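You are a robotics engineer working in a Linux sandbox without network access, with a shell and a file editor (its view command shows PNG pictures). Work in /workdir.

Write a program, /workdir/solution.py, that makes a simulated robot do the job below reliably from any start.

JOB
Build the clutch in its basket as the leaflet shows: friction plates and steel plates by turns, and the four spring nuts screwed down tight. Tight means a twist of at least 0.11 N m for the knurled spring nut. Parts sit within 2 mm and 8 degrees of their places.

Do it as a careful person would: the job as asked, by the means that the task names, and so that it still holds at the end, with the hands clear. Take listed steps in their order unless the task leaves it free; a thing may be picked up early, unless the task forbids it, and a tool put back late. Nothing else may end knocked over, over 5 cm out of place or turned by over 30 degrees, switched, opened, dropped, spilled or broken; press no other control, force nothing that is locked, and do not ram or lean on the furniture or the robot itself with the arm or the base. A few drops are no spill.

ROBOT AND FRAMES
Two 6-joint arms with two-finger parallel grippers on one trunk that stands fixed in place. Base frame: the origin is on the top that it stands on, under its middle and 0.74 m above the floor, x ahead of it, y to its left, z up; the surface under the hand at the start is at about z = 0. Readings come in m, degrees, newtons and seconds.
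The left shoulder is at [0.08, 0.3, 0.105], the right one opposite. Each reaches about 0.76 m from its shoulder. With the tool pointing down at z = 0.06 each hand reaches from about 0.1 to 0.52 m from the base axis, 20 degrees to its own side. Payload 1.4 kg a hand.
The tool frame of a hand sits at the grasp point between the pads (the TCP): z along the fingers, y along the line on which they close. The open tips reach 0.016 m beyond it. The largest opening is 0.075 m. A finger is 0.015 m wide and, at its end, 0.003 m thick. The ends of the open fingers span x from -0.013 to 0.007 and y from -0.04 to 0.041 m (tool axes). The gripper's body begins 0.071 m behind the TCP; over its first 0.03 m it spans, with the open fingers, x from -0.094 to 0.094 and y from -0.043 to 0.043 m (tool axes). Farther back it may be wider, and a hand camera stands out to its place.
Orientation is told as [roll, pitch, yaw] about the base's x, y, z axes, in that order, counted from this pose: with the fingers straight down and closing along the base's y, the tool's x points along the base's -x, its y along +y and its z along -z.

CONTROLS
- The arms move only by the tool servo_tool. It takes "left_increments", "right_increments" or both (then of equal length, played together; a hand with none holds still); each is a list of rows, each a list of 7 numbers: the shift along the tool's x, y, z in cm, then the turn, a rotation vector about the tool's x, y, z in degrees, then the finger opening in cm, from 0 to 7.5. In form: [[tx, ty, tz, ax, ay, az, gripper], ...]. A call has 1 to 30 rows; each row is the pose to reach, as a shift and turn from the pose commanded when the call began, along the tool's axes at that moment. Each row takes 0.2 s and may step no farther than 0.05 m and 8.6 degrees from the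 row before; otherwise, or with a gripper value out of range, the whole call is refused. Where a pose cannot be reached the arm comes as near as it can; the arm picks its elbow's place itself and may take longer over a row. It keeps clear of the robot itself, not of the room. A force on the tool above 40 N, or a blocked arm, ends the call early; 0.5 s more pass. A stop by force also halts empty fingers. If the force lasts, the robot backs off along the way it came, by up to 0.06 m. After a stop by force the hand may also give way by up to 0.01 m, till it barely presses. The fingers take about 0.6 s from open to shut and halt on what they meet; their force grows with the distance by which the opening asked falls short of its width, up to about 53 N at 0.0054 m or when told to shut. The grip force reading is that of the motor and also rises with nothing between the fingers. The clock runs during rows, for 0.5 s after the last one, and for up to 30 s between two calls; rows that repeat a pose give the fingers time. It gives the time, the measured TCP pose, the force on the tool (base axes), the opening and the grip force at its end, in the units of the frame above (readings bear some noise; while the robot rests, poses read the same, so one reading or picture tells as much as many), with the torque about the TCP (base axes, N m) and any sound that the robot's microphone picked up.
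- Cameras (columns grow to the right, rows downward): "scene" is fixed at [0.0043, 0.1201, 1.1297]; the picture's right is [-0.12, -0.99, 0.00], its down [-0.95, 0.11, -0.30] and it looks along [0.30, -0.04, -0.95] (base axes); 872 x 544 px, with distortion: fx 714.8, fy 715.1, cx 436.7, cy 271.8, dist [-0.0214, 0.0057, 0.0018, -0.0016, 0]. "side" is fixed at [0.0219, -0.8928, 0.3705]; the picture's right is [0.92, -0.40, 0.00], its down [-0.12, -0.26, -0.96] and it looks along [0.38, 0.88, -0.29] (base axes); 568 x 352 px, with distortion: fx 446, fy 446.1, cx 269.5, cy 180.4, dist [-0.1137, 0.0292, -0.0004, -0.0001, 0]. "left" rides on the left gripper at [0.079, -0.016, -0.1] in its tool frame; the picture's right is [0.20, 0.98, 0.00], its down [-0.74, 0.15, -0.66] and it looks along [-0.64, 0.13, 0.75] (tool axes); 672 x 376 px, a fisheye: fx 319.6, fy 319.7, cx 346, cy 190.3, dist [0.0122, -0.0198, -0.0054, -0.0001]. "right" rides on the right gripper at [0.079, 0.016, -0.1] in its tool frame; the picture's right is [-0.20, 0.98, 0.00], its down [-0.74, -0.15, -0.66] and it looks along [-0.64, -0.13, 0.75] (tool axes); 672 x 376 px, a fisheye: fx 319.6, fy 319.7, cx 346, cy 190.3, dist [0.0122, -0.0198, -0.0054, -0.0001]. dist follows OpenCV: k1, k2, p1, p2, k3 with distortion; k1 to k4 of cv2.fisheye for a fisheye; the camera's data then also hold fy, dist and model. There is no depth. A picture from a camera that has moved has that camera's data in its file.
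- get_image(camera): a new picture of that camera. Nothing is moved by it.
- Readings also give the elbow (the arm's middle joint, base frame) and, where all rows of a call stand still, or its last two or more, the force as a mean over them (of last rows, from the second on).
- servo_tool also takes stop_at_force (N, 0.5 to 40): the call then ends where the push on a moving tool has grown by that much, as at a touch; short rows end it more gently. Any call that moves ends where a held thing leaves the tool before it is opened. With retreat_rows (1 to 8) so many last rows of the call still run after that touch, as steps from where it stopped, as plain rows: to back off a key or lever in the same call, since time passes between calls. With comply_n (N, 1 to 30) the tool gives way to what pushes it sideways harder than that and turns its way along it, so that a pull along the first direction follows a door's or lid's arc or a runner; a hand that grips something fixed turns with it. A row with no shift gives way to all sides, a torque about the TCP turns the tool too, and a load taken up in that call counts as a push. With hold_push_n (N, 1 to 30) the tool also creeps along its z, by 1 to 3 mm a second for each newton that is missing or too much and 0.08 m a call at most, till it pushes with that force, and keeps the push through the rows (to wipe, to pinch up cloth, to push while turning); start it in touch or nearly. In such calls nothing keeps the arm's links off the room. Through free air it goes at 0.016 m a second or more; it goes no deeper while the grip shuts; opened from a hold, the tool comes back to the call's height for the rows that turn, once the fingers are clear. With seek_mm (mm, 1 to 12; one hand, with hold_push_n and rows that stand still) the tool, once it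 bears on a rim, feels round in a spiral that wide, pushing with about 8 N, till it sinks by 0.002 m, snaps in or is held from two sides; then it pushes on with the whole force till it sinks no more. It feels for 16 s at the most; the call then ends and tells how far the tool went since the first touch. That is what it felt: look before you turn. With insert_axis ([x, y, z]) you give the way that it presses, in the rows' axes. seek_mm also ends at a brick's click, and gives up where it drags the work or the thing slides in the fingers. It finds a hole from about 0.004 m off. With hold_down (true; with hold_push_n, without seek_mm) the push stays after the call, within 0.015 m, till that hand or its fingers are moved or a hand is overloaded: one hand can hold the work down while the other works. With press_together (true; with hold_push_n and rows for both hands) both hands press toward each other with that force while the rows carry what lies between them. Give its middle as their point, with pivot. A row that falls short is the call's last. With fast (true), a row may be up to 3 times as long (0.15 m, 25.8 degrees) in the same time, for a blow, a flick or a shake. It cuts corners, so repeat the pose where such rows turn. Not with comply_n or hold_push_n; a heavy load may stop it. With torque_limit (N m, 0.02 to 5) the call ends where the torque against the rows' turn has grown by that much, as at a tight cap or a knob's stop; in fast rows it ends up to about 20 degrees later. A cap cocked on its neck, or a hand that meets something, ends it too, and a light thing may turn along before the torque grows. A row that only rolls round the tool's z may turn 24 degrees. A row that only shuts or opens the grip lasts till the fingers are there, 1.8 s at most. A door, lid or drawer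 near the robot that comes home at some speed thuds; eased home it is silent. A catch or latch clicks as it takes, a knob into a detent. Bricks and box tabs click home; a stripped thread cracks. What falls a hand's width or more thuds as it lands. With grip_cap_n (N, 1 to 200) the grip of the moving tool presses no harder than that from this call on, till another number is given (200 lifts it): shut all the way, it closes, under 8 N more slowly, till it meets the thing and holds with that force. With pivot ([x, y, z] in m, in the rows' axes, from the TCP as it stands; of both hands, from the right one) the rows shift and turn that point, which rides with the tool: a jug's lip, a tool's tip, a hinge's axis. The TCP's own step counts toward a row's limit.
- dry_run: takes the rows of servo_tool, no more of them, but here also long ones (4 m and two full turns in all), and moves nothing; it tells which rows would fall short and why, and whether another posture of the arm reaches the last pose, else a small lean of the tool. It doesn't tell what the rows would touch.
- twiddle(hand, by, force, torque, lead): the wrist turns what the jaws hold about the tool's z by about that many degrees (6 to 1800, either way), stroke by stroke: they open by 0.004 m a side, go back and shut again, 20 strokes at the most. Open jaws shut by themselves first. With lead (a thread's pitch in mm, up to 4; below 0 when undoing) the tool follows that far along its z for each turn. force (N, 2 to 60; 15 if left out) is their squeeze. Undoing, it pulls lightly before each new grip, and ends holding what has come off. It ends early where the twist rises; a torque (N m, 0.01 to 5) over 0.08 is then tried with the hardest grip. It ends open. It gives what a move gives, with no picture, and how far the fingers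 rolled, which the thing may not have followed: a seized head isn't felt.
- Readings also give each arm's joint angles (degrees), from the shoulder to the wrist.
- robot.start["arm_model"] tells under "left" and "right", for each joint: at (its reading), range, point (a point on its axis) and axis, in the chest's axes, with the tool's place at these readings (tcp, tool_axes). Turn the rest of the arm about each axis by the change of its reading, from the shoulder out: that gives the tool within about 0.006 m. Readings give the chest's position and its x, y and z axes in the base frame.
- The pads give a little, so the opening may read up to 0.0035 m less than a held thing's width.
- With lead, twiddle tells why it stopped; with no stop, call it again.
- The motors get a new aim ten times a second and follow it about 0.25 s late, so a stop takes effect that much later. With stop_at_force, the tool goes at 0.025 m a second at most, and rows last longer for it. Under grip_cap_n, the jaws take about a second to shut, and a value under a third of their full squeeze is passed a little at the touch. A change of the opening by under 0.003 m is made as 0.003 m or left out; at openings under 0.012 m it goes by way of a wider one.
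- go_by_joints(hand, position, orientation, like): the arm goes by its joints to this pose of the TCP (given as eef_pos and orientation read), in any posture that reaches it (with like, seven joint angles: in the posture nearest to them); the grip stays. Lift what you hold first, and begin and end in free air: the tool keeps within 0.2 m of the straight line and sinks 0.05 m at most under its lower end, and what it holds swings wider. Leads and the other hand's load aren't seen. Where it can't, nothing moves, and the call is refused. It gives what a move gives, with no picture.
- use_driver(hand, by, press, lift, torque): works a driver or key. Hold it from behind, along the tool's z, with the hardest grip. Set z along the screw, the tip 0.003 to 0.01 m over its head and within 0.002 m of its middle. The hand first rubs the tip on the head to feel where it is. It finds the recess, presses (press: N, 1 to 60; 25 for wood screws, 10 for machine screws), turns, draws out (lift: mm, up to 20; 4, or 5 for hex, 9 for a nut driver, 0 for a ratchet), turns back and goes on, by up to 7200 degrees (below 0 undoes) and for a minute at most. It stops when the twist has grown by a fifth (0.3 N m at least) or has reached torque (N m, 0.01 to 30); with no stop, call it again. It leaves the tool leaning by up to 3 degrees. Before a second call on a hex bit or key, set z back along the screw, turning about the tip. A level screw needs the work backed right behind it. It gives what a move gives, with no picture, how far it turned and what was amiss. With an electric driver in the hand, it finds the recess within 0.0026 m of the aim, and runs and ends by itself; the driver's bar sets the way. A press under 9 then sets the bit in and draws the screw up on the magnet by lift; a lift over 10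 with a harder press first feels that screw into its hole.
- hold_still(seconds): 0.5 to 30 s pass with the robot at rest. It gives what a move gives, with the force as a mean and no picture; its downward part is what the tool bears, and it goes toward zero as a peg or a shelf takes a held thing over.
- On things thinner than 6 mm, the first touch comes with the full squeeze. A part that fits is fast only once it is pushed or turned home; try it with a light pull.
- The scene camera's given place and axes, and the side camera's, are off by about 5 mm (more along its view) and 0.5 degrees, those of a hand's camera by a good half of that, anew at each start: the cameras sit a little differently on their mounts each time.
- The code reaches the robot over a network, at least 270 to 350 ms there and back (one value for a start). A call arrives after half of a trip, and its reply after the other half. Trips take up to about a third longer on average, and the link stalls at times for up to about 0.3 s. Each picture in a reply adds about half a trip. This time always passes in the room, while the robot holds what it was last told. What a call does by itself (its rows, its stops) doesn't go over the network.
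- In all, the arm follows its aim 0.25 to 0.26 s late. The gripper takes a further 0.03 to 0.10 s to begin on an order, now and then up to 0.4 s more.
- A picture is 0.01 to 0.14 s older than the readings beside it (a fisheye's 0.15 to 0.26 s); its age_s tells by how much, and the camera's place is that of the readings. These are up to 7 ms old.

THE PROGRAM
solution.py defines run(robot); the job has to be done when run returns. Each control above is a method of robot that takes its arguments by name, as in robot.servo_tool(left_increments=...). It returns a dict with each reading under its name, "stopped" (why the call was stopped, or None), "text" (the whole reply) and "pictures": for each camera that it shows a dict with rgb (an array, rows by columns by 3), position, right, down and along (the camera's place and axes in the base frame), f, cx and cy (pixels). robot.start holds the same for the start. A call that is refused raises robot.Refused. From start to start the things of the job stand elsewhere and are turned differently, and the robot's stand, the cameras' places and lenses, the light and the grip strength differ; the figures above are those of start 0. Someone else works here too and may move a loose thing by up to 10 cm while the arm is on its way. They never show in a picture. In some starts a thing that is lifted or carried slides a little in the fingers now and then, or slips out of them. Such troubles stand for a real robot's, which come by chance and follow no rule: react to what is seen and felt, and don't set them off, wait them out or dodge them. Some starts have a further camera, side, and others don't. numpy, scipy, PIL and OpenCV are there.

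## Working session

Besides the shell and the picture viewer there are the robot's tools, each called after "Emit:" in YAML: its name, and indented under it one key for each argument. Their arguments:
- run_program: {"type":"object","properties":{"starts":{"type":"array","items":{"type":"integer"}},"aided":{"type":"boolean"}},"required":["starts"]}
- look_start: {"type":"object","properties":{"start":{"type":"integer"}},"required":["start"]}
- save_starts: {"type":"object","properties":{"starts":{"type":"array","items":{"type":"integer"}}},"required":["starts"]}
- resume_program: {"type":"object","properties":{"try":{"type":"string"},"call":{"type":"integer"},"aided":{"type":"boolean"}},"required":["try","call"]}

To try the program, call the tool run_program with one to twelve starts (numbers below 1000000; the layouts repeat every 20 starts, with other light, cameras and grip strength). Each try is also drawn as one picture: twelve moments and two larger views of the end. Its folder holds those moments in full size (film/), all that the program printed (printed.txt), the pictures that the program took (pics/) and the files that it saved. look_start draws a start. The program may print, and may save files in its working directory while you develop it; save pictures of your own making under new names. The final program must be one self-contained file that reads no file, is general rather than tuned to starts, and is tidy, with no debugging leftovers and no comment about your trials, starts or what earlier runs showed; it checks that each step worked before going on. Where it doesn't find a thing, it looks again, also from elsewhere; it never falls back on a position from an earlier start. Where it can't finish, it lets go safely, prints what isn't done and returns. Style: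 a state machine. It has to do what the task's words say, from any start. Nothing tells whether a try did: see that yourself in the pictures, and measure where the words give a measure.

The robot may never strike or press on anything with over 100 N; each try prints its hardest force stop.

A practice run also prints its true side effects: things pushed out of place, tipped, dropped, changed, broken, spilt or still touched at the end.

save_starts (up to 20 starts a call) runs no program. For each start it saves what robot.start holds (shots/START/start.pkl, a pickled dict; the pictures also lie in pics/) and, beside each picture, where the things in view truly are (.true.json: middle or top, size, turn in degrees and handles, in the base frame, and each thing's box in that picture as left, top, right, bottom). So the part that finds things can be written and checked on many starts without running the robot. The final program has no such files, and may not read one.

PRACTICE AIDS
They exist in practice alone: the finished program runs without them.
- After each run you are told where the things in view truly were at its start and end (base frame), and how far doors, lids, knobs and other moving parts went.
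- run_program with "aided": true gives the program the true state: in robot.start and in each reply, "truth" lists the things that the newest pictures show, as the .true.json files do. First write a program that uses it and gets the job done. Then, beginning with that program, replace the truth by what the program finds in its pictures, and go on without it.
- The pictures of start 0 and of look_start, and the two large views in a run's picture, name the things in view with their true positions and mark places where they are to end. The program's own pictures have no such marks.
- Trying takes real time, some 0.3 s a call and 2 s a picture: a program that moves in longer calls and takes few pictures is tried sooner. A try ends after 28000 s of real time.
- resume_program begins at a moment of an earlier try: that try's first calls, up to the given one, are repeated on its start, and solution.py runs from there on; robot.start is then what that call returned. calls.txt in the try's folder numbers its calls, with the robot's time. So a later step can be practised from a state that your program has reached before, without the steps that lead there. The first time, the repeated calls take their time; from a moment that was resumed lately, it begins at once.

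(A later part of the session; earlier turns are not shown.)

Emit:
run_program:
  starts: [31,34,35,36,37,38,39,43,48,49,50,53]

```text
start 31: the program ran to its end; ended at 763 s after 409 calls; force stops 0; side effects: none; picture: runs/027_start31/film.png
truly, at the start (base frame, m): clutch basket middle [0.257, 0.002, 0.035], turned -89.0 degrees; hub spacer middle [0.131, 0.033, 0.004], turned -16.0 degrees; clutch hub middle [0.41, -0.008, 0.032], turned -90.0 degrees; friction plate middle [0.219, 0.422, 0.019], turned -90.0 degrees; steel plate middle [0.223, -0.25, 0.018], turned -95.0 degrees; friction plate middle [0.218, 0.278, 0.019], turned -90.0 degrees; steel plate middle [0.21, -0.394, 0.018], turned -95.0 degrees; friction plate middle [0.363, 0.421, 0.019], turned -90.0 degrees; steel plate middle [0.366, -0.263, 0.018], turned -95.0 degrees; friction plate middle [0.362, 0.277, 0.019], turned -90.0 degrees; red pressure plate middle [0.414, -0.369, 0.024], turned 89.0 degrees; lifter bearing middle [0.38, -0.169, 0.015], turned 81.0 degrees; lifter pin middle [0.414, -0.472, 0.022], turned 66.0 degrees; clutch spring middle [0.107, 0.175, 0.011], turned -171.0 degrees; clutch spring middle [0.114, 0.094, 0.011], turned -159.0 degrees; clutch spring middle [0.266, 0.18, 0.02], turned -90.0 degrees
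truly, at the end (base frame, m): clutch basket middle [0.257, 0.002, 0.035], turned -89.0 degrees; hub spacer middle [0.257, 0.002, 0.036], turned -89.0 degrees; clutch hub middle [0.257, 0.002, 0.072], turned 92.0 degrees; friction plate middle [0.257, 0.002, 0.056], turned 91.0 degrees; steel plate middle [0.257, 0.001, 0.053], turned -178.0 degrees; friction plate middle [0.218, 0.278, 0.019], turned -90.0 degrees; steel plate middle [0.21, -0.394, 0.018], turned -95.0 degrees; friction plate middle [0.257, 0.002, 0.051], turned -89.0 degrees; steel plate middle [0.257, 0.002, 0.048], turned -178.0 degrees; friction plate middle [0.257, 0.003, 0.046], turned -89.0 degrees; red pressure plate middle [0.414, -0.369, 0.024], turned 89.0 degrees; lifter bearing middle [0.38, -0.169, 0.015], turned 81.0 degrees; lifter pin middle [0.414, -0.472, 0.022], turned 66.0 degrees; clutch spring middle [0.107, 0.175, 0.011], turned -171.0 degrees; clutch spring middle [0.114, 0.094, 0.011], turned -159.0 degrees; clutch spring middle [0.266, 0.18, 0.02], turned -90.0 degrees
search: zero-size array to reduction operation minimum which has no identity
search: zero-size array to reduction operation minimum which has no identity
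search: zero-size array to reduction operation minimum which has no identity
search: zero-size array to reduction operation minimum which has no identity
search: zero-size array to reduction operation minimum which has no identity
search: zero-size array to reduction operation minimum which has no identity
search: zero-size array to reduction operation minimum which has no identity
search: zero-size array to reduction operation minimum which has no identity
search: zero-size array to reduction operation minimum which has no identity
search: zero-size array to reduction operation minimum which has no identity
search: zero-size array to reduction operation minimum which has no identity
search: zero-size array to reduction operation minimum which has no identity
search: zero-size array to reduction operation minimum which has no identity
Not done: steel plate, friction plate, pressure plate, bearing, pin, spring, spring, spring, spring, nut, nut, nut, nut
t 750 cpu 65

start 34: the program ran to its end; ended at 3611 s after 1552 calls; force stops 0; side effects: none; picture: runs/027_start34/film.png
truly, at the start (base frame, m): clutch basket middle [0.265, 0.013, 0.035], turned -91.0 degrees; hub spacer middle [0.405, 0.102, 0.004], turned -121.0 degrees; clutch hub middle [0.42, 0.01, 0.032], turned -90.0 degrees; friction plate middle [0.253, 0.396, 0.019], turned -91.0 degrees; steel plate middle [0.229, -0.255, 0.018], turned -87.0 degrees; friction plate middle [0.25, 0.252, 0.019], turned -91.0 degrees; steel plate middle [0.238, -0.399, 0.018], turned -87.0 degrees; friction plate middle [0.397, 0.392, 0.019], turned -91.0 degrees; steel plate middle [0.373, -0.247, 0.018], turned -87.0 degrees; friction plate middle [0.394, 0.248, 0.019], turned -91.0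 degrees; red pressure plate middle [0.418, -0.365, 0.027], turned -52.0 degrees; lifter bearing middle [0.433, -0.115, 0.012], turned 175.0 degrees; lifter pin middle [0.39, -0.081, 0.013], turned 159.0 degrees; clutch spring middle [0.105, 0.101, 0.011], turned -25.0 degrees; clutch spring middle [0.264, 0.129, 0.02], turned -68.0 degrees; clutch spring middle [0.296, 0.152, 0.02], turned -91.0 degrees
truly, at the end (base frame, m): clutch basket middle [0.265, 0.013, 0.035], turned -91.0 degrees; hub spacer middle [0.265, 0.013, 0.036], turned 3.0 degrees; clutch hub middle [0.265, 0.013, 0.072], turned 86.0 degrees; friction plate middle [0.265, 0.013, 0.046], turned 89.0 degrees; steel plate middle [0.265, 0.013, 0.059], turned 178.0 degrees; friction plate middle [0.265, 0.013, 0.056], turned -91.0 degrees; steel plate middle [0.265, 0.013, 0.053], turned 178.0 degrees; friction plate middle [0.265, 0.013, 0.061], turned -91.0 degrees; steel plate middle [0.265, 0.013, 0.048], turned 178.0 degrees; friction plate middle [0.265, 0.013, 0.051], turned -91.0 degrees; red pressure plate middle [0.265, 0.013, 0.075], turned -2.0 degrees; lifter bearing middle [0.264, 0.013, 0.087], turned 152.0 degrees; lifter pin middle [0.265, 0.013, 0.093], turned 168.0 degrees; clutch spring middle [0.286, 0.032, 0.082], turned -126.0 degrees; clutch spring middle [0.246, 0.034, 0.082], turned 8.0 degrees; clutch spring middle [0.283, -0.008, 0.082], turned 25.0 degrees
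plan: no way to grasp the nut
plan: no way to grasp the nut
The clutch is built and its four nuts are tight.
t 3610 cpu 200

start 35: the program ran to its end; ended at 1785 s after 954 calls; force stops 0; side effects: none; picture: runs/027_start35/film.png
truly, at the start (base frame, m): clutch basket middle [0.286, 0.057, 0.035], turned -91.0 degrees; hub spacer middle [0.642, 0.358, 0.004], turned -69.0 degrees; clutch hub middle [0.464, 0.096, 0.032], turned -95.0 degrees; friction plate middle [0.283, 0.44, 0.019], turned -90.0 degrees; steel plate middle [0.283, -0.177, 0.018], turned -90.0 degrees; friction plate middle [0.283, 0.296, 0.019], turned -90.0 degrees; steel plate middle [0.283, -0.321, 0.018], turned -90.0 degrees; friction plate middle [0.427, 0.44, 0.019], turned -90.0 degrees; steel plate middle [0.427, -0.177, 0.018], turned -90.0 degrees; friction plate middle [0.427, 0.296, 0.019], turned -90.0 degrees; red pressure plate middle [0.429, -0.274, 0.03], turned 0.0 degrees; lifter bearing middle [0.545, -0.29, 0.006], turned -133.0 degrees; lifter pin middle [0.442, -0.024, 0.013], turned 81.0 degrees; clutch spring middle [0.074, 0.163, 0.011], turned 112.0 degrees; clutch spring middle [0.286, 0.198, 0.02], turned -90.0 degrees; clutch spring middle [0.332, 0.198, 0.02], turned -90.0 degrees
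truly, at the end (base frame, m): clutch basket middle [0.286, 0.057, 0.035], turned -91.0 degrees; hub spacer middle [0.286, 0.057, 0.036], turned -153.0 degrees; clutch hub middle [0.286, 0.057, 0.072], turned -87.0 degrees; friction plate middle [0.286, 0.058, 0.046], turned 89.0 degrees; steel plate middle [0.286, 0.057, 0.048], turned -179.0 degrees; friction plate middle [0.286, 0.057, 0.051], turned -91.0 degrees; steel plate middle [0.286, 0.056, 0.053], turned -177.0 degrees; friction plate middle [0.287, 0.057, 0.061], turned -151.0 degrees; steel plate middle [0.287, 0.058, 0.059], turned 3.0 degrees; friction plate middle [0.286, 0.057, 0.056], turned -91.0 degrees; red pressure plate middle [0.286, 0.057, 0.075], turned -88.0 degrees; lifter bearing middle [0.287, 0.057, 0.087], turned 59.0 degrees; lifter pin middle [0.287, 0.057, 0.093], turned 73.0 degrees; clutch spring middle [0.264, 0.076, 0.082], turned 134.0 degrees; clutch spring middle [0.286, 0.198, 0.02], turned -90.0 degrees; clutch spring middle [0.267, 0.036, 0.082], turned 50.0 degrees
pick: the left arm stopped short: stopped in row 8 (left hand): the held thing left the tool; the commanded pose is now the measured one
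pick: the right arm stopped short: stopped in row 7 (right hand): the held thing left the tool; the commanded pose is now the measured one
align: the left arm stopped short: stopped in row 13 (left hand): the held thing left the tool; the commanded pose is now the measured one
inspect: the pin is not where it was
inspect: the pin is not where it was
inspect: the pin is not where it was
search: zero-size array to reduction operation minimum which has no identity
search: zero-size array to reduction operation minimum which has no identity
search: zero-size array to reduction operation minimum which has no identity
search: zero-size array to reduction operation minimum which has no identity
search: zero-size array to reduction operation minimum which has no identity
search: zero-size array to reduction operation minimum which has no identity
search: zero-size array to reduction operation minimum which has no identity
search: zero-size array to reduction operation minimum which has no identity
search: zero-size array to reduction operation minimum which has no identity
search: zero-size array to reduction operation minimum which has no identity
search: zero-size array to reduction operation minimum which has no identity
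search: zero-size array to reduction operation minimum which has no identity
search: zero-size array to reduction operation minimum which has no identity
search: zero-size array to reduction operation minimum which has no identity
search: zero-size array to reduction operation minimum which has no identity
search: zero-size array to reduction operation minimum which has no identity
search: zero-size array to reduction operation minimum which has no identity
search: zero-size array to reduction operation minimum which has no identity
Not done: spring, nut, nut, nut, nut
t 1774 cpu 112

start 36: the program ran to its end; ended at 859 s after 366 calls; force stops 0; side effects: none; picture: runs/027_start36/film.png
truly, at the start (base frame, m): clutch basket middle [0.265, 0.075, 0.035], turned -93.0 degrees; hub spacer middle [0.133, 0.243, 0.004], turned -18.0 degrees; clutch hub middle [0.463, 0.088, 0.032], turned -90.0 degrees; friction plate middle [0.283, 0.44, 0.019], turned -90.0 degrees; steel plate middle [0.262, -0.211, 0.018], turned -86.0 degrees; friction plate middle [0.283, 0.296, 0.019], turned -90.0 degrees; steel plate middle [0.271, -0.355, 0.018], turned -86.0 degrees; friction plate middle [0.427, 0.44, 0.019], turned -90.0 degrees; steel plate middle [0.406, -0.202, 0.018], turned -86.0 degrees; friction plate middle [0.427, 0.296, 0.019], turned -90.0 degrees; red pressure plate middle [0.388, -0.367, 0.028], turned -143.0 degrees; lifter bearing middle [0.612, -0.221, 0.006], turned -106.0 degrees; lifter pin middle [0.46, -0.09, 0.022], turned -33.0 degrees; clutch spring middle [0.057, 0.1, 0.011], turned -20.0 degrees; clutch spring middle [0.158, 0.177, 0.011], turned 81.0 degrees; clutch spring middle [0.341, 0.188, 0.02], turned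 17.0 degrees
truly, at the end (base frame, m): clutch basket middle [0.265, 0.075, 0.035], turned -93.0 degrees; hub spacer middle [0.133, 0.243, 0.004], turned -18.0 degrees; clutch hub middle [0.463, 0.088, 0.032], turned -90.0 degrees; friction plate middle [0.283, 0.44, 0.019], turned -90.0 degrees; steel plate middle [0.262, -0.211, 0.018], turned -86.0 degrees; friction plate middle [0.283, 0.296, 0.019], turned -90.0 degrees; steel plate middle [0.271, -0.355, 0.018], turned -86.0 degrees; friction plate middle [0.427, 0.44, 0.019], turned -90.0 degrees; steel plate middle [0.406, -0.202, 0.018], turned -86.0 degrees; friction plate middle [0.427, 0.296, 0.019], turned -90.0 degrees; red pressure plate middle [0.388, -0.367, 0.028], turned -143.0 degrees; lifter bearing middle [0.612, -0.221, 0.006], turned -106.0 degrees; lifter pin middle [0.46, -0.09, 0.022], turned -33.0 degrees; clutch spring middle [0.057, 0.1, 0.011], turned -20.0 degrees; clutch spring middle [0.158, 0.177, 0.011], turned 81.0 degrees; clutch spring middle [0.341, 0.188, 0.02], turned 17.0 degrees
plan: no way to grasp the spacer
plan: no way to grasp the spacer
plan: no way to grasp the spacer
plan: no way to grasp the spacer
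plan: no way to grasp the spacer
plan: no way to grasp the spacer
plan: no way to grasp the spacer
plan: no way to grasp the spacer
plan: no way to grasp the spacer
plan: no way to grasp the spacer
plan: no way to grasp the spacer
plan: no way to grasp the spacer
plan: no way to grasp the spacer
Not done: spacer, hub, friction plate, steel plate, friction plate, steel plate, friction plate, steel plate, friction plate, pressure plate, bearing, pin, spring, spring, spring, spring, nut, nut, nut, nut
t 858 cpu 132

start 37: the program ran to its end; ended at 3049 s after 1514 calls; force stops 0; side effects: none; picture: runs/027_start37/film.png
truly, at the start (base frame, m): clutch basket middle [0.31, 0.06, 0.035], turned -90.0 degrees; hub spacer middle [0.616, 0.347, 0.004], turned -36.0 degrees; clutch hub middle [0.464, 0.073, 0.032], turned -88.0 degrees; friction plate middle [0.278, 0.476, 0.019], turned -95.0 degrees; steel plate middle [0.283, -0.177, 0.018], turned -90.0 degrees; friction plate middle [0.267, 0.332, 0.019], turned -95.0 degrees; steel plate middle [0.283, -0.321, 0.018], turned -90.0 degrees; friction plate middle [0.422, 0.464, 0.019], turned -95.0 degrees; steel plate middle [0.427, -0.177, 0.018], turned -90.0 degrees; friction plate middle [0.41, 0.321, 0.019], turned -95.0 degrees; red pressure plate middle [0.402, -0.327, 0.029], turned 95.0 degrees; lifter bearing middle [0.476, -0.025, 0.006], turned -118.0 degrees; lifter pin middle [0.24, -0.08, 0.022], turned 171.0 degrees; clutch spring middle [0.06, 0.093, 0.011], turned -147.0 degrees; clutch spring middle [0.247, 0.19, 0.008], turned 175.0 degrees; clutch spring middle [0.308, 0.231, 0.02], turned -95.0 degrees
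truly, at the end (base frame, m): clutch basket middle [0.31, 0.06, 0.035], turned -90.0 degrees; clutch hub middle [0.31, 0.06, 0.072], turned -91.0 degrees; friction plate middle [0.31, 0.06, 0.046], turned -90.0 degrees; steel plate middle [0.31, 0.06, 0.048], turned -180.0 degrees; friction plate middle [0.31, 0.06, 0.056], turned 90.0 degrees; steel plate middle [0.31, 0.06, 0.053], turned 0.0 degrees; friction plate middle [0.31, 0.06, 0.061], turned -90.0 degrees; steel plate middle [0.31, 0.06, 0.059], turned -180.0 degrees; friction plate middle [0.31, 0.06, 0.051], turned -90.0 degrees; red pressure plate middle [0.31, 0.06, 0.075], turned -90.0 degrees; lifter bearing middle [0.31, 0.06, 0.087], turned 129.0 degrees; lifter pin middle [0.31, 0.06, 0.093], turned 177.0 degrees; clutch spring middle [0.331, 0.039, 0.082], turned 116.0 degrees; clutch spring middle [0.33, 0.08, 0.082], turned -145.0 degrees; clutch spring middle [0.289, 0.081, 0.082], turned -44.0 degrees; clutch spring middle [0.29, 0.04, 0.082], turned -143.0 degrees
Not done: nut, nut, nut
t 3049 cpu 153

start 38: the program ran to its end; ended at 3508 s after 1504 calls; force stops 0; side effects: none; picture: runs/027_start38/film.png
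truly, at the start (base frame, m): clutch basket middle [0.309, 0.053, 0.035], turned -88.0 degrees; hub spacer middle [0.585, 0.362, 0.004], turned 75.0 degrees; clutch hub middle [0.47, 0.06, 0.032], turned -90.0 degrees; friction plate middle [0.246, 0.471, 0.019], turned -82.0 degrees; steel plate middle [0.305, -0.175, 0.018], turned -90.0 degrees; friction plate middle [0.265, 0.328, 0.019], turned -82.0 degrees; steel plate middle [0.304, -0.319, 0.018], turned -90.0 degrees; friction plate middle [0.388, 0.491, 0.019], turned -82.0 degrees; steel plate middle [0.449, -0.177, 0.018], turned -90.0 degrees; friction plate middle [0.408, 0.348, 0.019], turned -82.0 degrees; red pressure plate middle [0.502, -0.349, 0.023], turned -12.0 degrees; lifter bearing middle [0.127, -0.122, 0.006], turned -112.0 degrees; lifter pin middle [0.226, -0.08, 0.013], turned -25.0 degrees; clutch spring middle [0.159, 0.151, 0.011], turned -175.0 degrees; clutch spring middle [0.183, 0.049, 0.011], turned -159.0 degrees; clutch spring middle [0.327, 0.238, 0.02], turned -82.0 degrees
truly, at the end (base frame, m): clutch basket middle [0.309, 0.053, 0.035], turned -88.0 degrees; hub spacer middle [0.309, 0.053, 0.036], turned -10.0 degrees; clutch hub middle [0.309, 0.053, 0.072], turned 90.0 degrees; friction plate middle [0.309, 0.053, 0.046], turned 92.0 degrees; steel plate middle [0.309, 0.053, 0.048], turned -178.0 degrees; friction plate middle [0.309, 0.053, 0.056], turned 92.0 degrees; steel plate middle [0.309, 0.053, 0.053], turned -178.0 degrees; friction plate middle [0.309, 0.053, 0.061], turned -88.0 degrees; steel plate middle [0.309, 0.053, 0.059], turned -178.0 degrees; friction plate middle [0.309, 0.053, 0.051], turned -88.0 degrees; red pressure plate middle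 [0.309, 0.053, 0.075], turned 91.0 degrees; lifter bearing middle [0.308, 0.053, 0.087], turned -33.0 degrees; lifter pin middle [0.308, 0.053, 0.093], turned -45.0 degrees; clutch spring middle [0.329, 0.073, 0.082], turned 36.0 degrees; clutch spring middle [0.289, 0.032, 0.082], turned -178.0 degrees; clutch spring middle [0.289, 0.073, 0.082], turned 151.0 degrees
The clutch is built and its four nuts are tight.
t 3508 cpu 154

start 39: the program ran to its end; ended at 3551 s after 1582 calls; force stops 0; side effects: none; picture: runs/027_start39/film.png
truly, at the start (base frame, m): clutch basket middle [0.26, 0.06, 0.035], turned -90.0 degrees; hub spacer middle [0.561, 0.362, 0.004], turned 147.0 degrees; clutch hub middle [0.42, 0.06, 0.032], turned -90.0 degrees; friction plate middle [0.233, 0.44, 0.019], turned -90.0 degrees; steel plate middle [0.24, -0.189, 0.018], turned -88.0 degrees; friction plate middle [0.233, 0.296, 0.019], turned -90.0 degrees; steel plate middle [0.245, -0.333, 0.018], turned -88.0 degrees; friction plate middle [0.377, 0.44, 0.019], turned -90.0 degrees; steel plate middle [0.383, -0.184, 0.018], turned -88.0 degrees; friction plate middle [0.377, 0.296, 0.019], turned -90.0 degrees; red pressure plate middle [0.432, -0.284, 0.025], turned -38.0 degrees; lifter bearing middle [0.195, -0.075, 0.015], turned -11.0 degrees; lifter pin middle [0.335, -0.317, 0.022], turned -74.0 degrees; clutch spring middle [0.096, 0.116, 0.011], turned 128.0 degrees; clutch spring middle [0.223, 0.206, 0.02], turned 13.0 degrees; clutch spring middle [0.282, 0.198, 0.02], turned -90.0 degrees
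truly, at the end (base frame, m): clutch basket middle [0.26, 0.06, 0.035], turned -90.0 degrees; clutch hub middle [0.26, 0.06, 0.072], turned 89.0 degrees; friction plate middle [0.26, 0.06, 0.051], turned 90.0 degrees; steel plate middle [0.26, 0.06, 0.053], turned 179.0 degrees; friction plate middle [0.26, 0.06, 0.061], turned 90.0 degrees; steel plate middle [0.26, 0.06, 0.059], turned 179.0 degrees; friction plate middle [0.26, 0.06, 0.056], turned -90.0 degrees; steel plate middle [0.26, 0.06, 0.048], turned 179.0 degrees; friction plate middle [0.26, 0.06, 0.046], turned -90.0 degrees; red pressure plate middle [0.26, 0.06, 0.075], turned -1.0 degrees; lifter bearing middle [0.26, 0.06, 0.087], turned 25.0 degrees; lifter pin middle [0.26, 0.059, 0.093], turned -12.0 degrees; clutch spring middle [0.279, 0.039, 0.082], turned 119.0 degrees; clutch spring middle [0.281, 0.08, 0.082], turned 179.0 degrees; clutch spring middle [0.24, 0.081, 0.082], turned 179.0 degrees; clutch spring middle [0.239, 0.04, 0.082], turned -117.0 degrees
inspect: the spring is not where it was
The clutch is built and its four nuts are tight.
t 3551 cpu 163

start 43: the program ran to its end; ended at 4104 s after 1800 calls; force stops 0; side effects: none; picture: runs/027_start43/film.png
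truly, at the start (base frame, m): clutch basket middle [0.324, -0.036, 0.035], turned -90.0 degrees; hub spacer middle [0.643, 0.227, 0.004], turned -5.0 degrees; clutch hub middle [0.469, -0.047, 0.032], turned -90.0 degrees; friction plate middle [0.284, 0.342, 0.019], turned -95.0 degrees; steel plate middle [0.285, -0.268, 0.018], turned -94.0 degrees; friction plate middle [0.271, 0.199, 0.019], turned -95.0 degrees; steel plate middle [0.274, -0.412, 0.018], turned -94.0 degrees; friction plate middle [0.427, 0.33, 0.019], turned -95.0 degrees; steel plate middle [0.429, -0.279, 0.018], turned -94.0 degrees; friction plate middle [0.415, 0.186, 0.019], turned -95.0 degrees; red pressure plate middle [0.417, -0.395, 0.029], turned 165.0 degrees; lifter bearing middle [0.127, -0.2, 0.006], turned 16.0 degrees; lifter pin middle [0.199, -0.112, 0.013], turned 38.0 degrees; clutch spring middle [0.128, 0.171, 0.011], turned 22.0 degrees; clutch spring middle [0.276, 0.087, 0.02], turned 83.0 degrees; clutch spring middle [0.324, 0.081, 0.02], turned 72.0 degrees
truly, at the end (base frame, m): clutch basket middle [0.324, -0.036, 0.035], turned -90.0 degrees; clutch hub middle [0.324, -0.036, 0.072], turned -90.0 degrees; friction plate middle [0.324, -0.036, 0.046], turned -30.0 degrees; steel plate middle [0.325, -0.035, 0.053], turned 179.0 degrees; friction plate middle [0.324, -0.036, 0.051], turned 90.0 degrees; steel plate middle [0.324, -0.035, 0.048], turned -180.0 degrees; friction plate middle [0.324, -0.036, 0.056], turned -90.0 degrees; steel plate middle [0.325, -0.035, 0.059], turned 179.0 degrees; friction plate middle [0.325, -0.036, 0.061], turned -90.0 degrees; red pressure plate middle [0.325, -0.036, 0.075], turned 0.0 degrees; lifter bearing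 middle [0.325, -0.036, 0.087], turned 62.0 degrees; lifter pin middle [0.326, -0.036, 0.093], turned -57.0 degrees; clutch spring middle [0.345, -0.016, 0.082], turned 67.0 degrees; clutch spring middle [0.304, -0.016, 0.082], turned 87.0 degrees; clutch spring middle [0.303, -0.055, 0.082], turned 143.0 degrees; clutch spring middle [0.344, -0.056, 0.082], turned -70.0 degrees
plan: no way to grasp the spacer
plan: no way to grasp the spacer
plan: no way to grasp the spacer
plan: no way to grasp the spacer
plan: no way to grasp the spacer
plan: no way to grasp the spacer
plan: no way to grasp the spacer
plan: no way to grasp the spacer
plan: no way to grasp the spacer
lower: the spacer does not go in
lower: the spacer does not go in
lower: the spacer does not go in
lower: the bearing does not go in
align: the spring could not be lined up
align: the spring could not be lined up
screw: the nut does not come down tight
screw: the nut does not come down tight
screw: the nut does not come down tight
Not done: nut, nut, nut, nut
t 4104 cpu 202

start 48: the program ran to its end; ended at 3910 s after 1718 calls; force stops 0; side effects: none; picture: runs/027_start48/film.png
truly, at the start (base frame, m): clutch basket middle [0.308, 0.069, 0.035], turned -92.0 degrees; hub spacer middle [0.48, 0.148, 0.004], turned -153.0 degrees; clutch hub middle [0.47, 0.06, 0.032], turned -90.0 degrees; friction plate middle [0.29, 0.457, 0.019], turned -86.0 degrees; steel plate middle [0.274, -0.198, 0.018], turned -90.0 degrees; friction plate middle [0.299, 0.313, 0.019], turned -86.0 degrees; steel plate middle [0.274, -0.342, 0.018], turned -90.0 degrees; friction plate middle [0.434, 0.465, 0.019], turned -86.0 degrees; steel plate middle [0.418, -0.198, 0.018], turned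 -90.0 degrees; friction plate middle [0.443, 0.322, 0.019], turned -86.0 degrees; red pressure plate middle [0.426, -0.398, 0.024], turned -14.0 degrees; lifter bearing middle [0.57, -0.187, 0.006], turned 25.0 degrees; lifter pin middle [0.511, -0.102, 0.013], turned -42.0 degrees; clutch spring middle [0.156, 0.15, 0.011], turned 101.0 degrees; clutch spring middle [0.308, 0.215, 0.02], turned -86.0 degrees; clutch spring middle [0.354, 0.218, 0.02], turned -86.0 degrees
truly, at the end (base frame, m): clutch basket middle [0.308, 0.069, 0.035], turned -92.0 degrees; clutch hub middle [0.308, 0.069, 0.072], turned -94.0 degrees; friction plate middle [0.308, 0.069, 0.051], turned -91.0 degrees; steel plate middle [0.308, 0.069, 0.048], turned 178.0 degrees; friction plate middle [0.308, 0.069, 0.046], turned -91.0 degrees; steel plate middle [0.308, 0.069, 0.053], turned 178.0 degrees; friction plate middle [0.308, 0.069, 0.061], turned -91.0 degrees; steel plate middle [0.308, 0.069, 0.059], turned 178.0 degrees; friction plate middle [0.308, 0.069, 0.056], turned -91.0 degrees; red pressure plate middle [0.308, 0.069, 0.075], turned 177.0 degrees; lifter bearing middle [0.308, 0.069, 0.087], turned -18.0 degrees; lifter pin middle [0.308, 0.068, 0.093], turned -137.0 degrees; clutch spring middle [0.329, 0.088, 0.082], turned -63.0 degrees; clutch spring middle [0.289, 0.09, 0.082], turned -33.0 degrees; clutch spring middle [0.327, 0.047, 0.082], turned 58.0 degrees; knurled spring nut middle [0.327, 0.047, 0.101], turned -124.0 degrees
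lower: the bearing does not go in
lower: the spring does not go in
plan: no way to grasp the nut
catch_thread: the nut is not on its stud
catch_thread: the nut is not on its stud
catch_thread: the nut is not on its stud
plan: no way to grasp the nut
The clutch is built and its four nuts are tight.
t 3910 cpu 231

start 49: the program ran to its end; ended at 3762 s after 1651 calls; force stops 0; side effects: none; picture: runs/027_start49/film.png
truly, at the start (base frame, m): clutch basket middle [0.291, 0.058, 0.035], turned -90.0 degrees; hub spacer middle [0.444, 0.143, 0.004], turned 94.0 degrees; clutch hub middle [0.47, 0.06, 0.032], turned -90.0 degrees; friction plate middle [0.283, 0.44, 0.019], turned -90.0 degrees; steel plate middle [0.282, -0.212, 0.018], turned -94.0 degrees; friction plate middle [0.283, 0.296, 0.019], turned -90.0 degrees; steel plate middle [0.273, -0.356, 0.018], turned -94.0 degrees; friction plate middle [0.427, 0.44, 0.019], turned -90.0 degrees; steel plate middle [0.426, -0.223, 0.018], turned -94.0 degrees; friction plate middle [0.427, 0.296, 0.019], turned -90.0 degrees; red pressure plate middle [0.478, -0.355, 0.026], turned 179.0 degrees; lifter bearing middle [0.393, -0.368, 0.015], turned -8.0 degrees; lifter pin middle [0.492, -0.02, 0.013], turned -160.0 degrees; clutch spring middle [0.199, 0.249, 0.011], turned -32.0 degrees; clutch spring middle [0.278, 0.152, 0.008], turned -178.0 degrees; clutch spring middle [0.182, 0.11, 0.011], turned 22.0 degrees
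truly, at the end (base frame, m): clutch basket middle [0.291, 0.058, 0.035], turned -90.0 degrees; hub spacer middle [0.291, 0.058, 0.036], turned -11.0 degrees; clutch hub middle [0.291, 0.057, 0.072], turned -92.0 degrees; friction plate middle [0.291, 0.058, 0.046], turned -89.0 degrees; steel plate middle [0.291, 0.057, 0.048], turned 179.0 degrees; friction plate middle [0.291, 0.058, 0.051], turned 91.0 degrees; steel plate middle [0.291, 0.058, 0.053], turned 179.0 degrees; friction plate middle [0.291, 0.058, 0.061], turned -89.0 degrees; steel plate middle [0.291, 0.058, 0.059], turned 179.0 degrees; friction plate middle [0.291, 0.058, 0.056], turned -89.0 degrees; red pressure plate middle [0.291, 0.057, 0.075], turned -92.0 degrees; lifter bearing middle [0.291, 0.057, 0.087], turned -77.0 degrees; lifter pin middle [0.291, 0.057, 0.093], turned -136.0 degrees; clutch spring middle [0.313, 0.077, 0.082], turned 117.0 degrees; clutch spring middle [0.272, 0.078, 0.082], turned -1.0 degrees; clutch spring middle [0.271, 0.038, 0.082], turned 31.0 degrees
inspect: the spacer is not where it was
The clutch is built and its four nuts are tight.
t 3762 cpu 171

start 50: the program ran to its end; ended at 2142 s after 1022 calls; force stops 0; side effects: none; picture: runs/027_start50/film.png
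truly, at the start (base frame, m): clutch basket middle [0.278, 0.067, 0.035], turned 9.0 degrees; hub spacer middle [0.454, 0.167, 0.004], turned -80.0 degrees; clutch hub middle [0.462, 0.055, 0.032], turned -93.0 degrees; friction plate middle [0.282, 0.492, 0.019], turned -97.0 degrees; steel plate middle [0.283, -0.177, 0.018], turned -90.0 degrees; friction plate middle [0.265, 0.349, 0.019], turned -97.0 degrees; steel plate middle [0.283, -0.321, 0.018], turned -90.0 degrees; friction plate middle [0.425, 0.475, 0.019], turned -97.0 degrees; steel plate middle [0.427, -0.177, 0.018], turned -90.0 degrees; friction plate middle [0.408, 0.332, 0.019], turned -97.0 degrees; red pressure plate middle [0.436, -0.366, 0.026], turned -142.0 degrees; lifter bearing middle [0.563, -0.236, 0.006], turned 7.0 degrees; lifter pin middle [0.449, -0.262, 0.022], turned 27.0 degrees; clutch spring middle [0.166, 0.251, 0.008], turned -99.0 degrees; clutch spring middle [0.256, 0.251, 0.02], turned -97.0 degrees; clutch spring middle [0.302, 0.246, 0.02], turned -97.0 degrees
truly, at the end (base frame, m): clutch basket middle [0.278, 0.067, 0.035], turned 9.0 degrees; hub spacer middle [0.277, 0.067, 0.036], turned 56.0 degrees; clutch hub middle [0.278, 0.067, 0.072], turned 99.0 degrees; friction plate middle [0.278, 0.066, 0.046], turned -171.0 degrees; steel plate middle [0.278, 0.067, 0.048], turned 99.0 degrees; friction plate middle [0.277, 0.067, 0.051], turned 9.0 degrees; steel plate middle [0.277, 0.068, 0.053], turned -81.0 degrees; friction plate middle [0.278, 0.067, 0.061], turned -171.0 degrees; steel plate middle [0.278, 0.067, 0.059], turned -81.0 degrees; friction plate middle [0.278, 0.067, 0.056], turned -171.0 degrees; red pressure plate middle [0.278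, 0.066, 0.075], turned 8.0 degrees; lifter bearing middle [0.278, 0.066, 0.087], turned 67.0 degrees; lifter pin middle [0.278, 0.066, 0.093], turned 170.0 degrees; clutch spring middle [0.166, 0.251, 0.008], turned -99.0 degrees; clutch spring middle [0.26, 0.043, 0.082], turned -143.0 degrees; clutch spring middle [0.254, 0.084, 0.082], turned -52.0 degrees
plan: no way to grasp the spring
plan: no way to grasp the spring
plan: no way to grasp the spring
plan: no way to grasp the spring
plan: no way to grasp the spring
plan: no way to grasp the spring
plan: no way to grasp the spring
plan: no way to grasp the spring
plan: no way to grasp the spring
plan: no way to grasp the spring
plan: no way to grasp the spring
plan: no way to grasp the spring
plan: no way to grasp the spring
Not done: spring, nut, nut, nut, nut
t 2142 cpu 220

start 53: the program ran to its end; ended at 1060 s after 566 calls; force stops 0; side effects: none; picture: runs/027_start53/film.png
truly, at the start (base frame, m): clutch basket middle [0.324, 0.012, 0.035], turned -91.0 degrees; hub spacer middle [0.476, 0.125, 0.012], turned -148.0 degrees; clutch hub middle [0.47, 0.01, 0.032], turned -90.0 degrees; friction plate middle [0.295, 0.404, 0.019], turned -93.0 degrees; steel plate middle [0.249, -0.218, 0.018], turned -88.0 degrees; friction plate middle [0.287, 0.26, 0.019], turned -93.0 degrees; steel plate middle [0.253, -0.362, 0.018], turned -88.0 degrees; friction plate middle [0.439, 0.396, 0.019], turned -93.0 degrees; steel plate middle [0.393, -0.214, 0.018], turned -88.0 degrees; friction plate middle [0.431, 0.253, 0.019], turned -93.0 degrees; red pressure plate middle [0.397, -0.358, 0.029], turned -88.0 degrees; lifter bearing middle [0.172, -0.124, 0.012], turned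 113.0 degrees; lifter pin middle [0.496, -0.075, 0.013], turned 129.0 degrees; clutch spring middle [0.172, 0.134, 0.011], turned -158.0 degrees; clutch spring middle [0.21, 0.05, 0.011], turned -81.0 degrees; clutch spring middle [0.331, 0.16, 0.02], turned -93.0 degrees
truly, at the end (base frame, m): clutch basket middle [0.324, 0.012, 0.035], turned -91.0 degrees; clutch hub middle [0.324, 0.012, 0.072], turned -91.0 degrees; friction plate middle [0.324, 0.012, 0.046], turned -91.0 degrees; steel plate middle [0.324, 0.011, 0.053], turned 180.0 degrees; friction plate middle [0.324, 0.012, 0.051], turned -91.0 degrees; steel plate middle [0.324, 0.011, 0.059], turned 179.0 degrees; friction plate middle [0.324, 0.012, 0.061], turned -90.0 degrees; steel plate middle [0.324, 0.012, 0.048], turned 179.0 degrees; friction plate middle [0.324, 0.011, 0.056], turned -91.0 degrees; red pressure plate middle [0.324, 0.011, 0.075], turned -1.0 degrees; lifter bearing middle [0.172, -0.124, 0.012], turned 113.0 degrees; lifter pin middle [0.496, -0.075, 0.013], turned 129.0 degrees; clutch spring middle [0.172, 0.134, 0.011], turned -158.0 degrees; clutch spring middle [0.21, 0.05, 0.011], turned -81.0 degrees; clutch spring middle [0.331, 0.16, 0.02], turned -93.0 degrees; clutch spring middle [0.377, 0.157, 0.02], turned -93.0 degrees
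inspect: the bearing is not where it was
inspect: the bearing is not where it was
search: zero-size array to reduction operation minimum which has no identity
search: zero-size array to reduction operation minimum which has no identity
search: zero-size array to reduction operation minimum which has no identity
search: zero-size array to reduction operation minimum which has no identity
search: zero-size array to reduction operation minimum which has no identity
search: zero-size array to reduction operation minimum which has no identity
search: zero-size array to reduction operation minimum which has no identity
search: zero-size array to reduction operation minimum which has no identity
search: zero-size array to reduction operation minimum which has no identity
search: zero-size array to reduction operation minimum which has no identity
search: zero-size array to reduction operation minimum which has no identity
Not done: bearing, pin, spring, spring, spring, spring, nut, nut, nut, nut
t 1050 cpu 78
```

```bash
cd /workdir; wc -l src/*; ls runs | tail -30
```

```text
    90 src/a_geom.py
   275 src/b_shape.py
   180 src/c_view.py
    58 src/d_hand.py
    66 src/d_kin.py
   132 src/e_arm.py
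    27 src/f_calib.py
    87 src/g_world.py
   140 src/h_scene.py
   147 src/i_close.py
    90 src/i_learn.py
   152 src/j_plan.py
   100 src/k_clutch.py
   206 src/k_hand.py
   567 src/l_job.py
  2317 total
021_start5
021_start8
022_start8
023_start21
023_start22
023_start23
023_start24
023_start25
023_start26
023_start27
023_start28
023_start29
023_start30
023_start32
023_start33
024_start23
025_start25
026_start32
027_start31
027_start34
027_start35
027_start36
027_start37
027_start38
027_start39
027_start43
027_start48
027_start49
027_start50
027_start53
```

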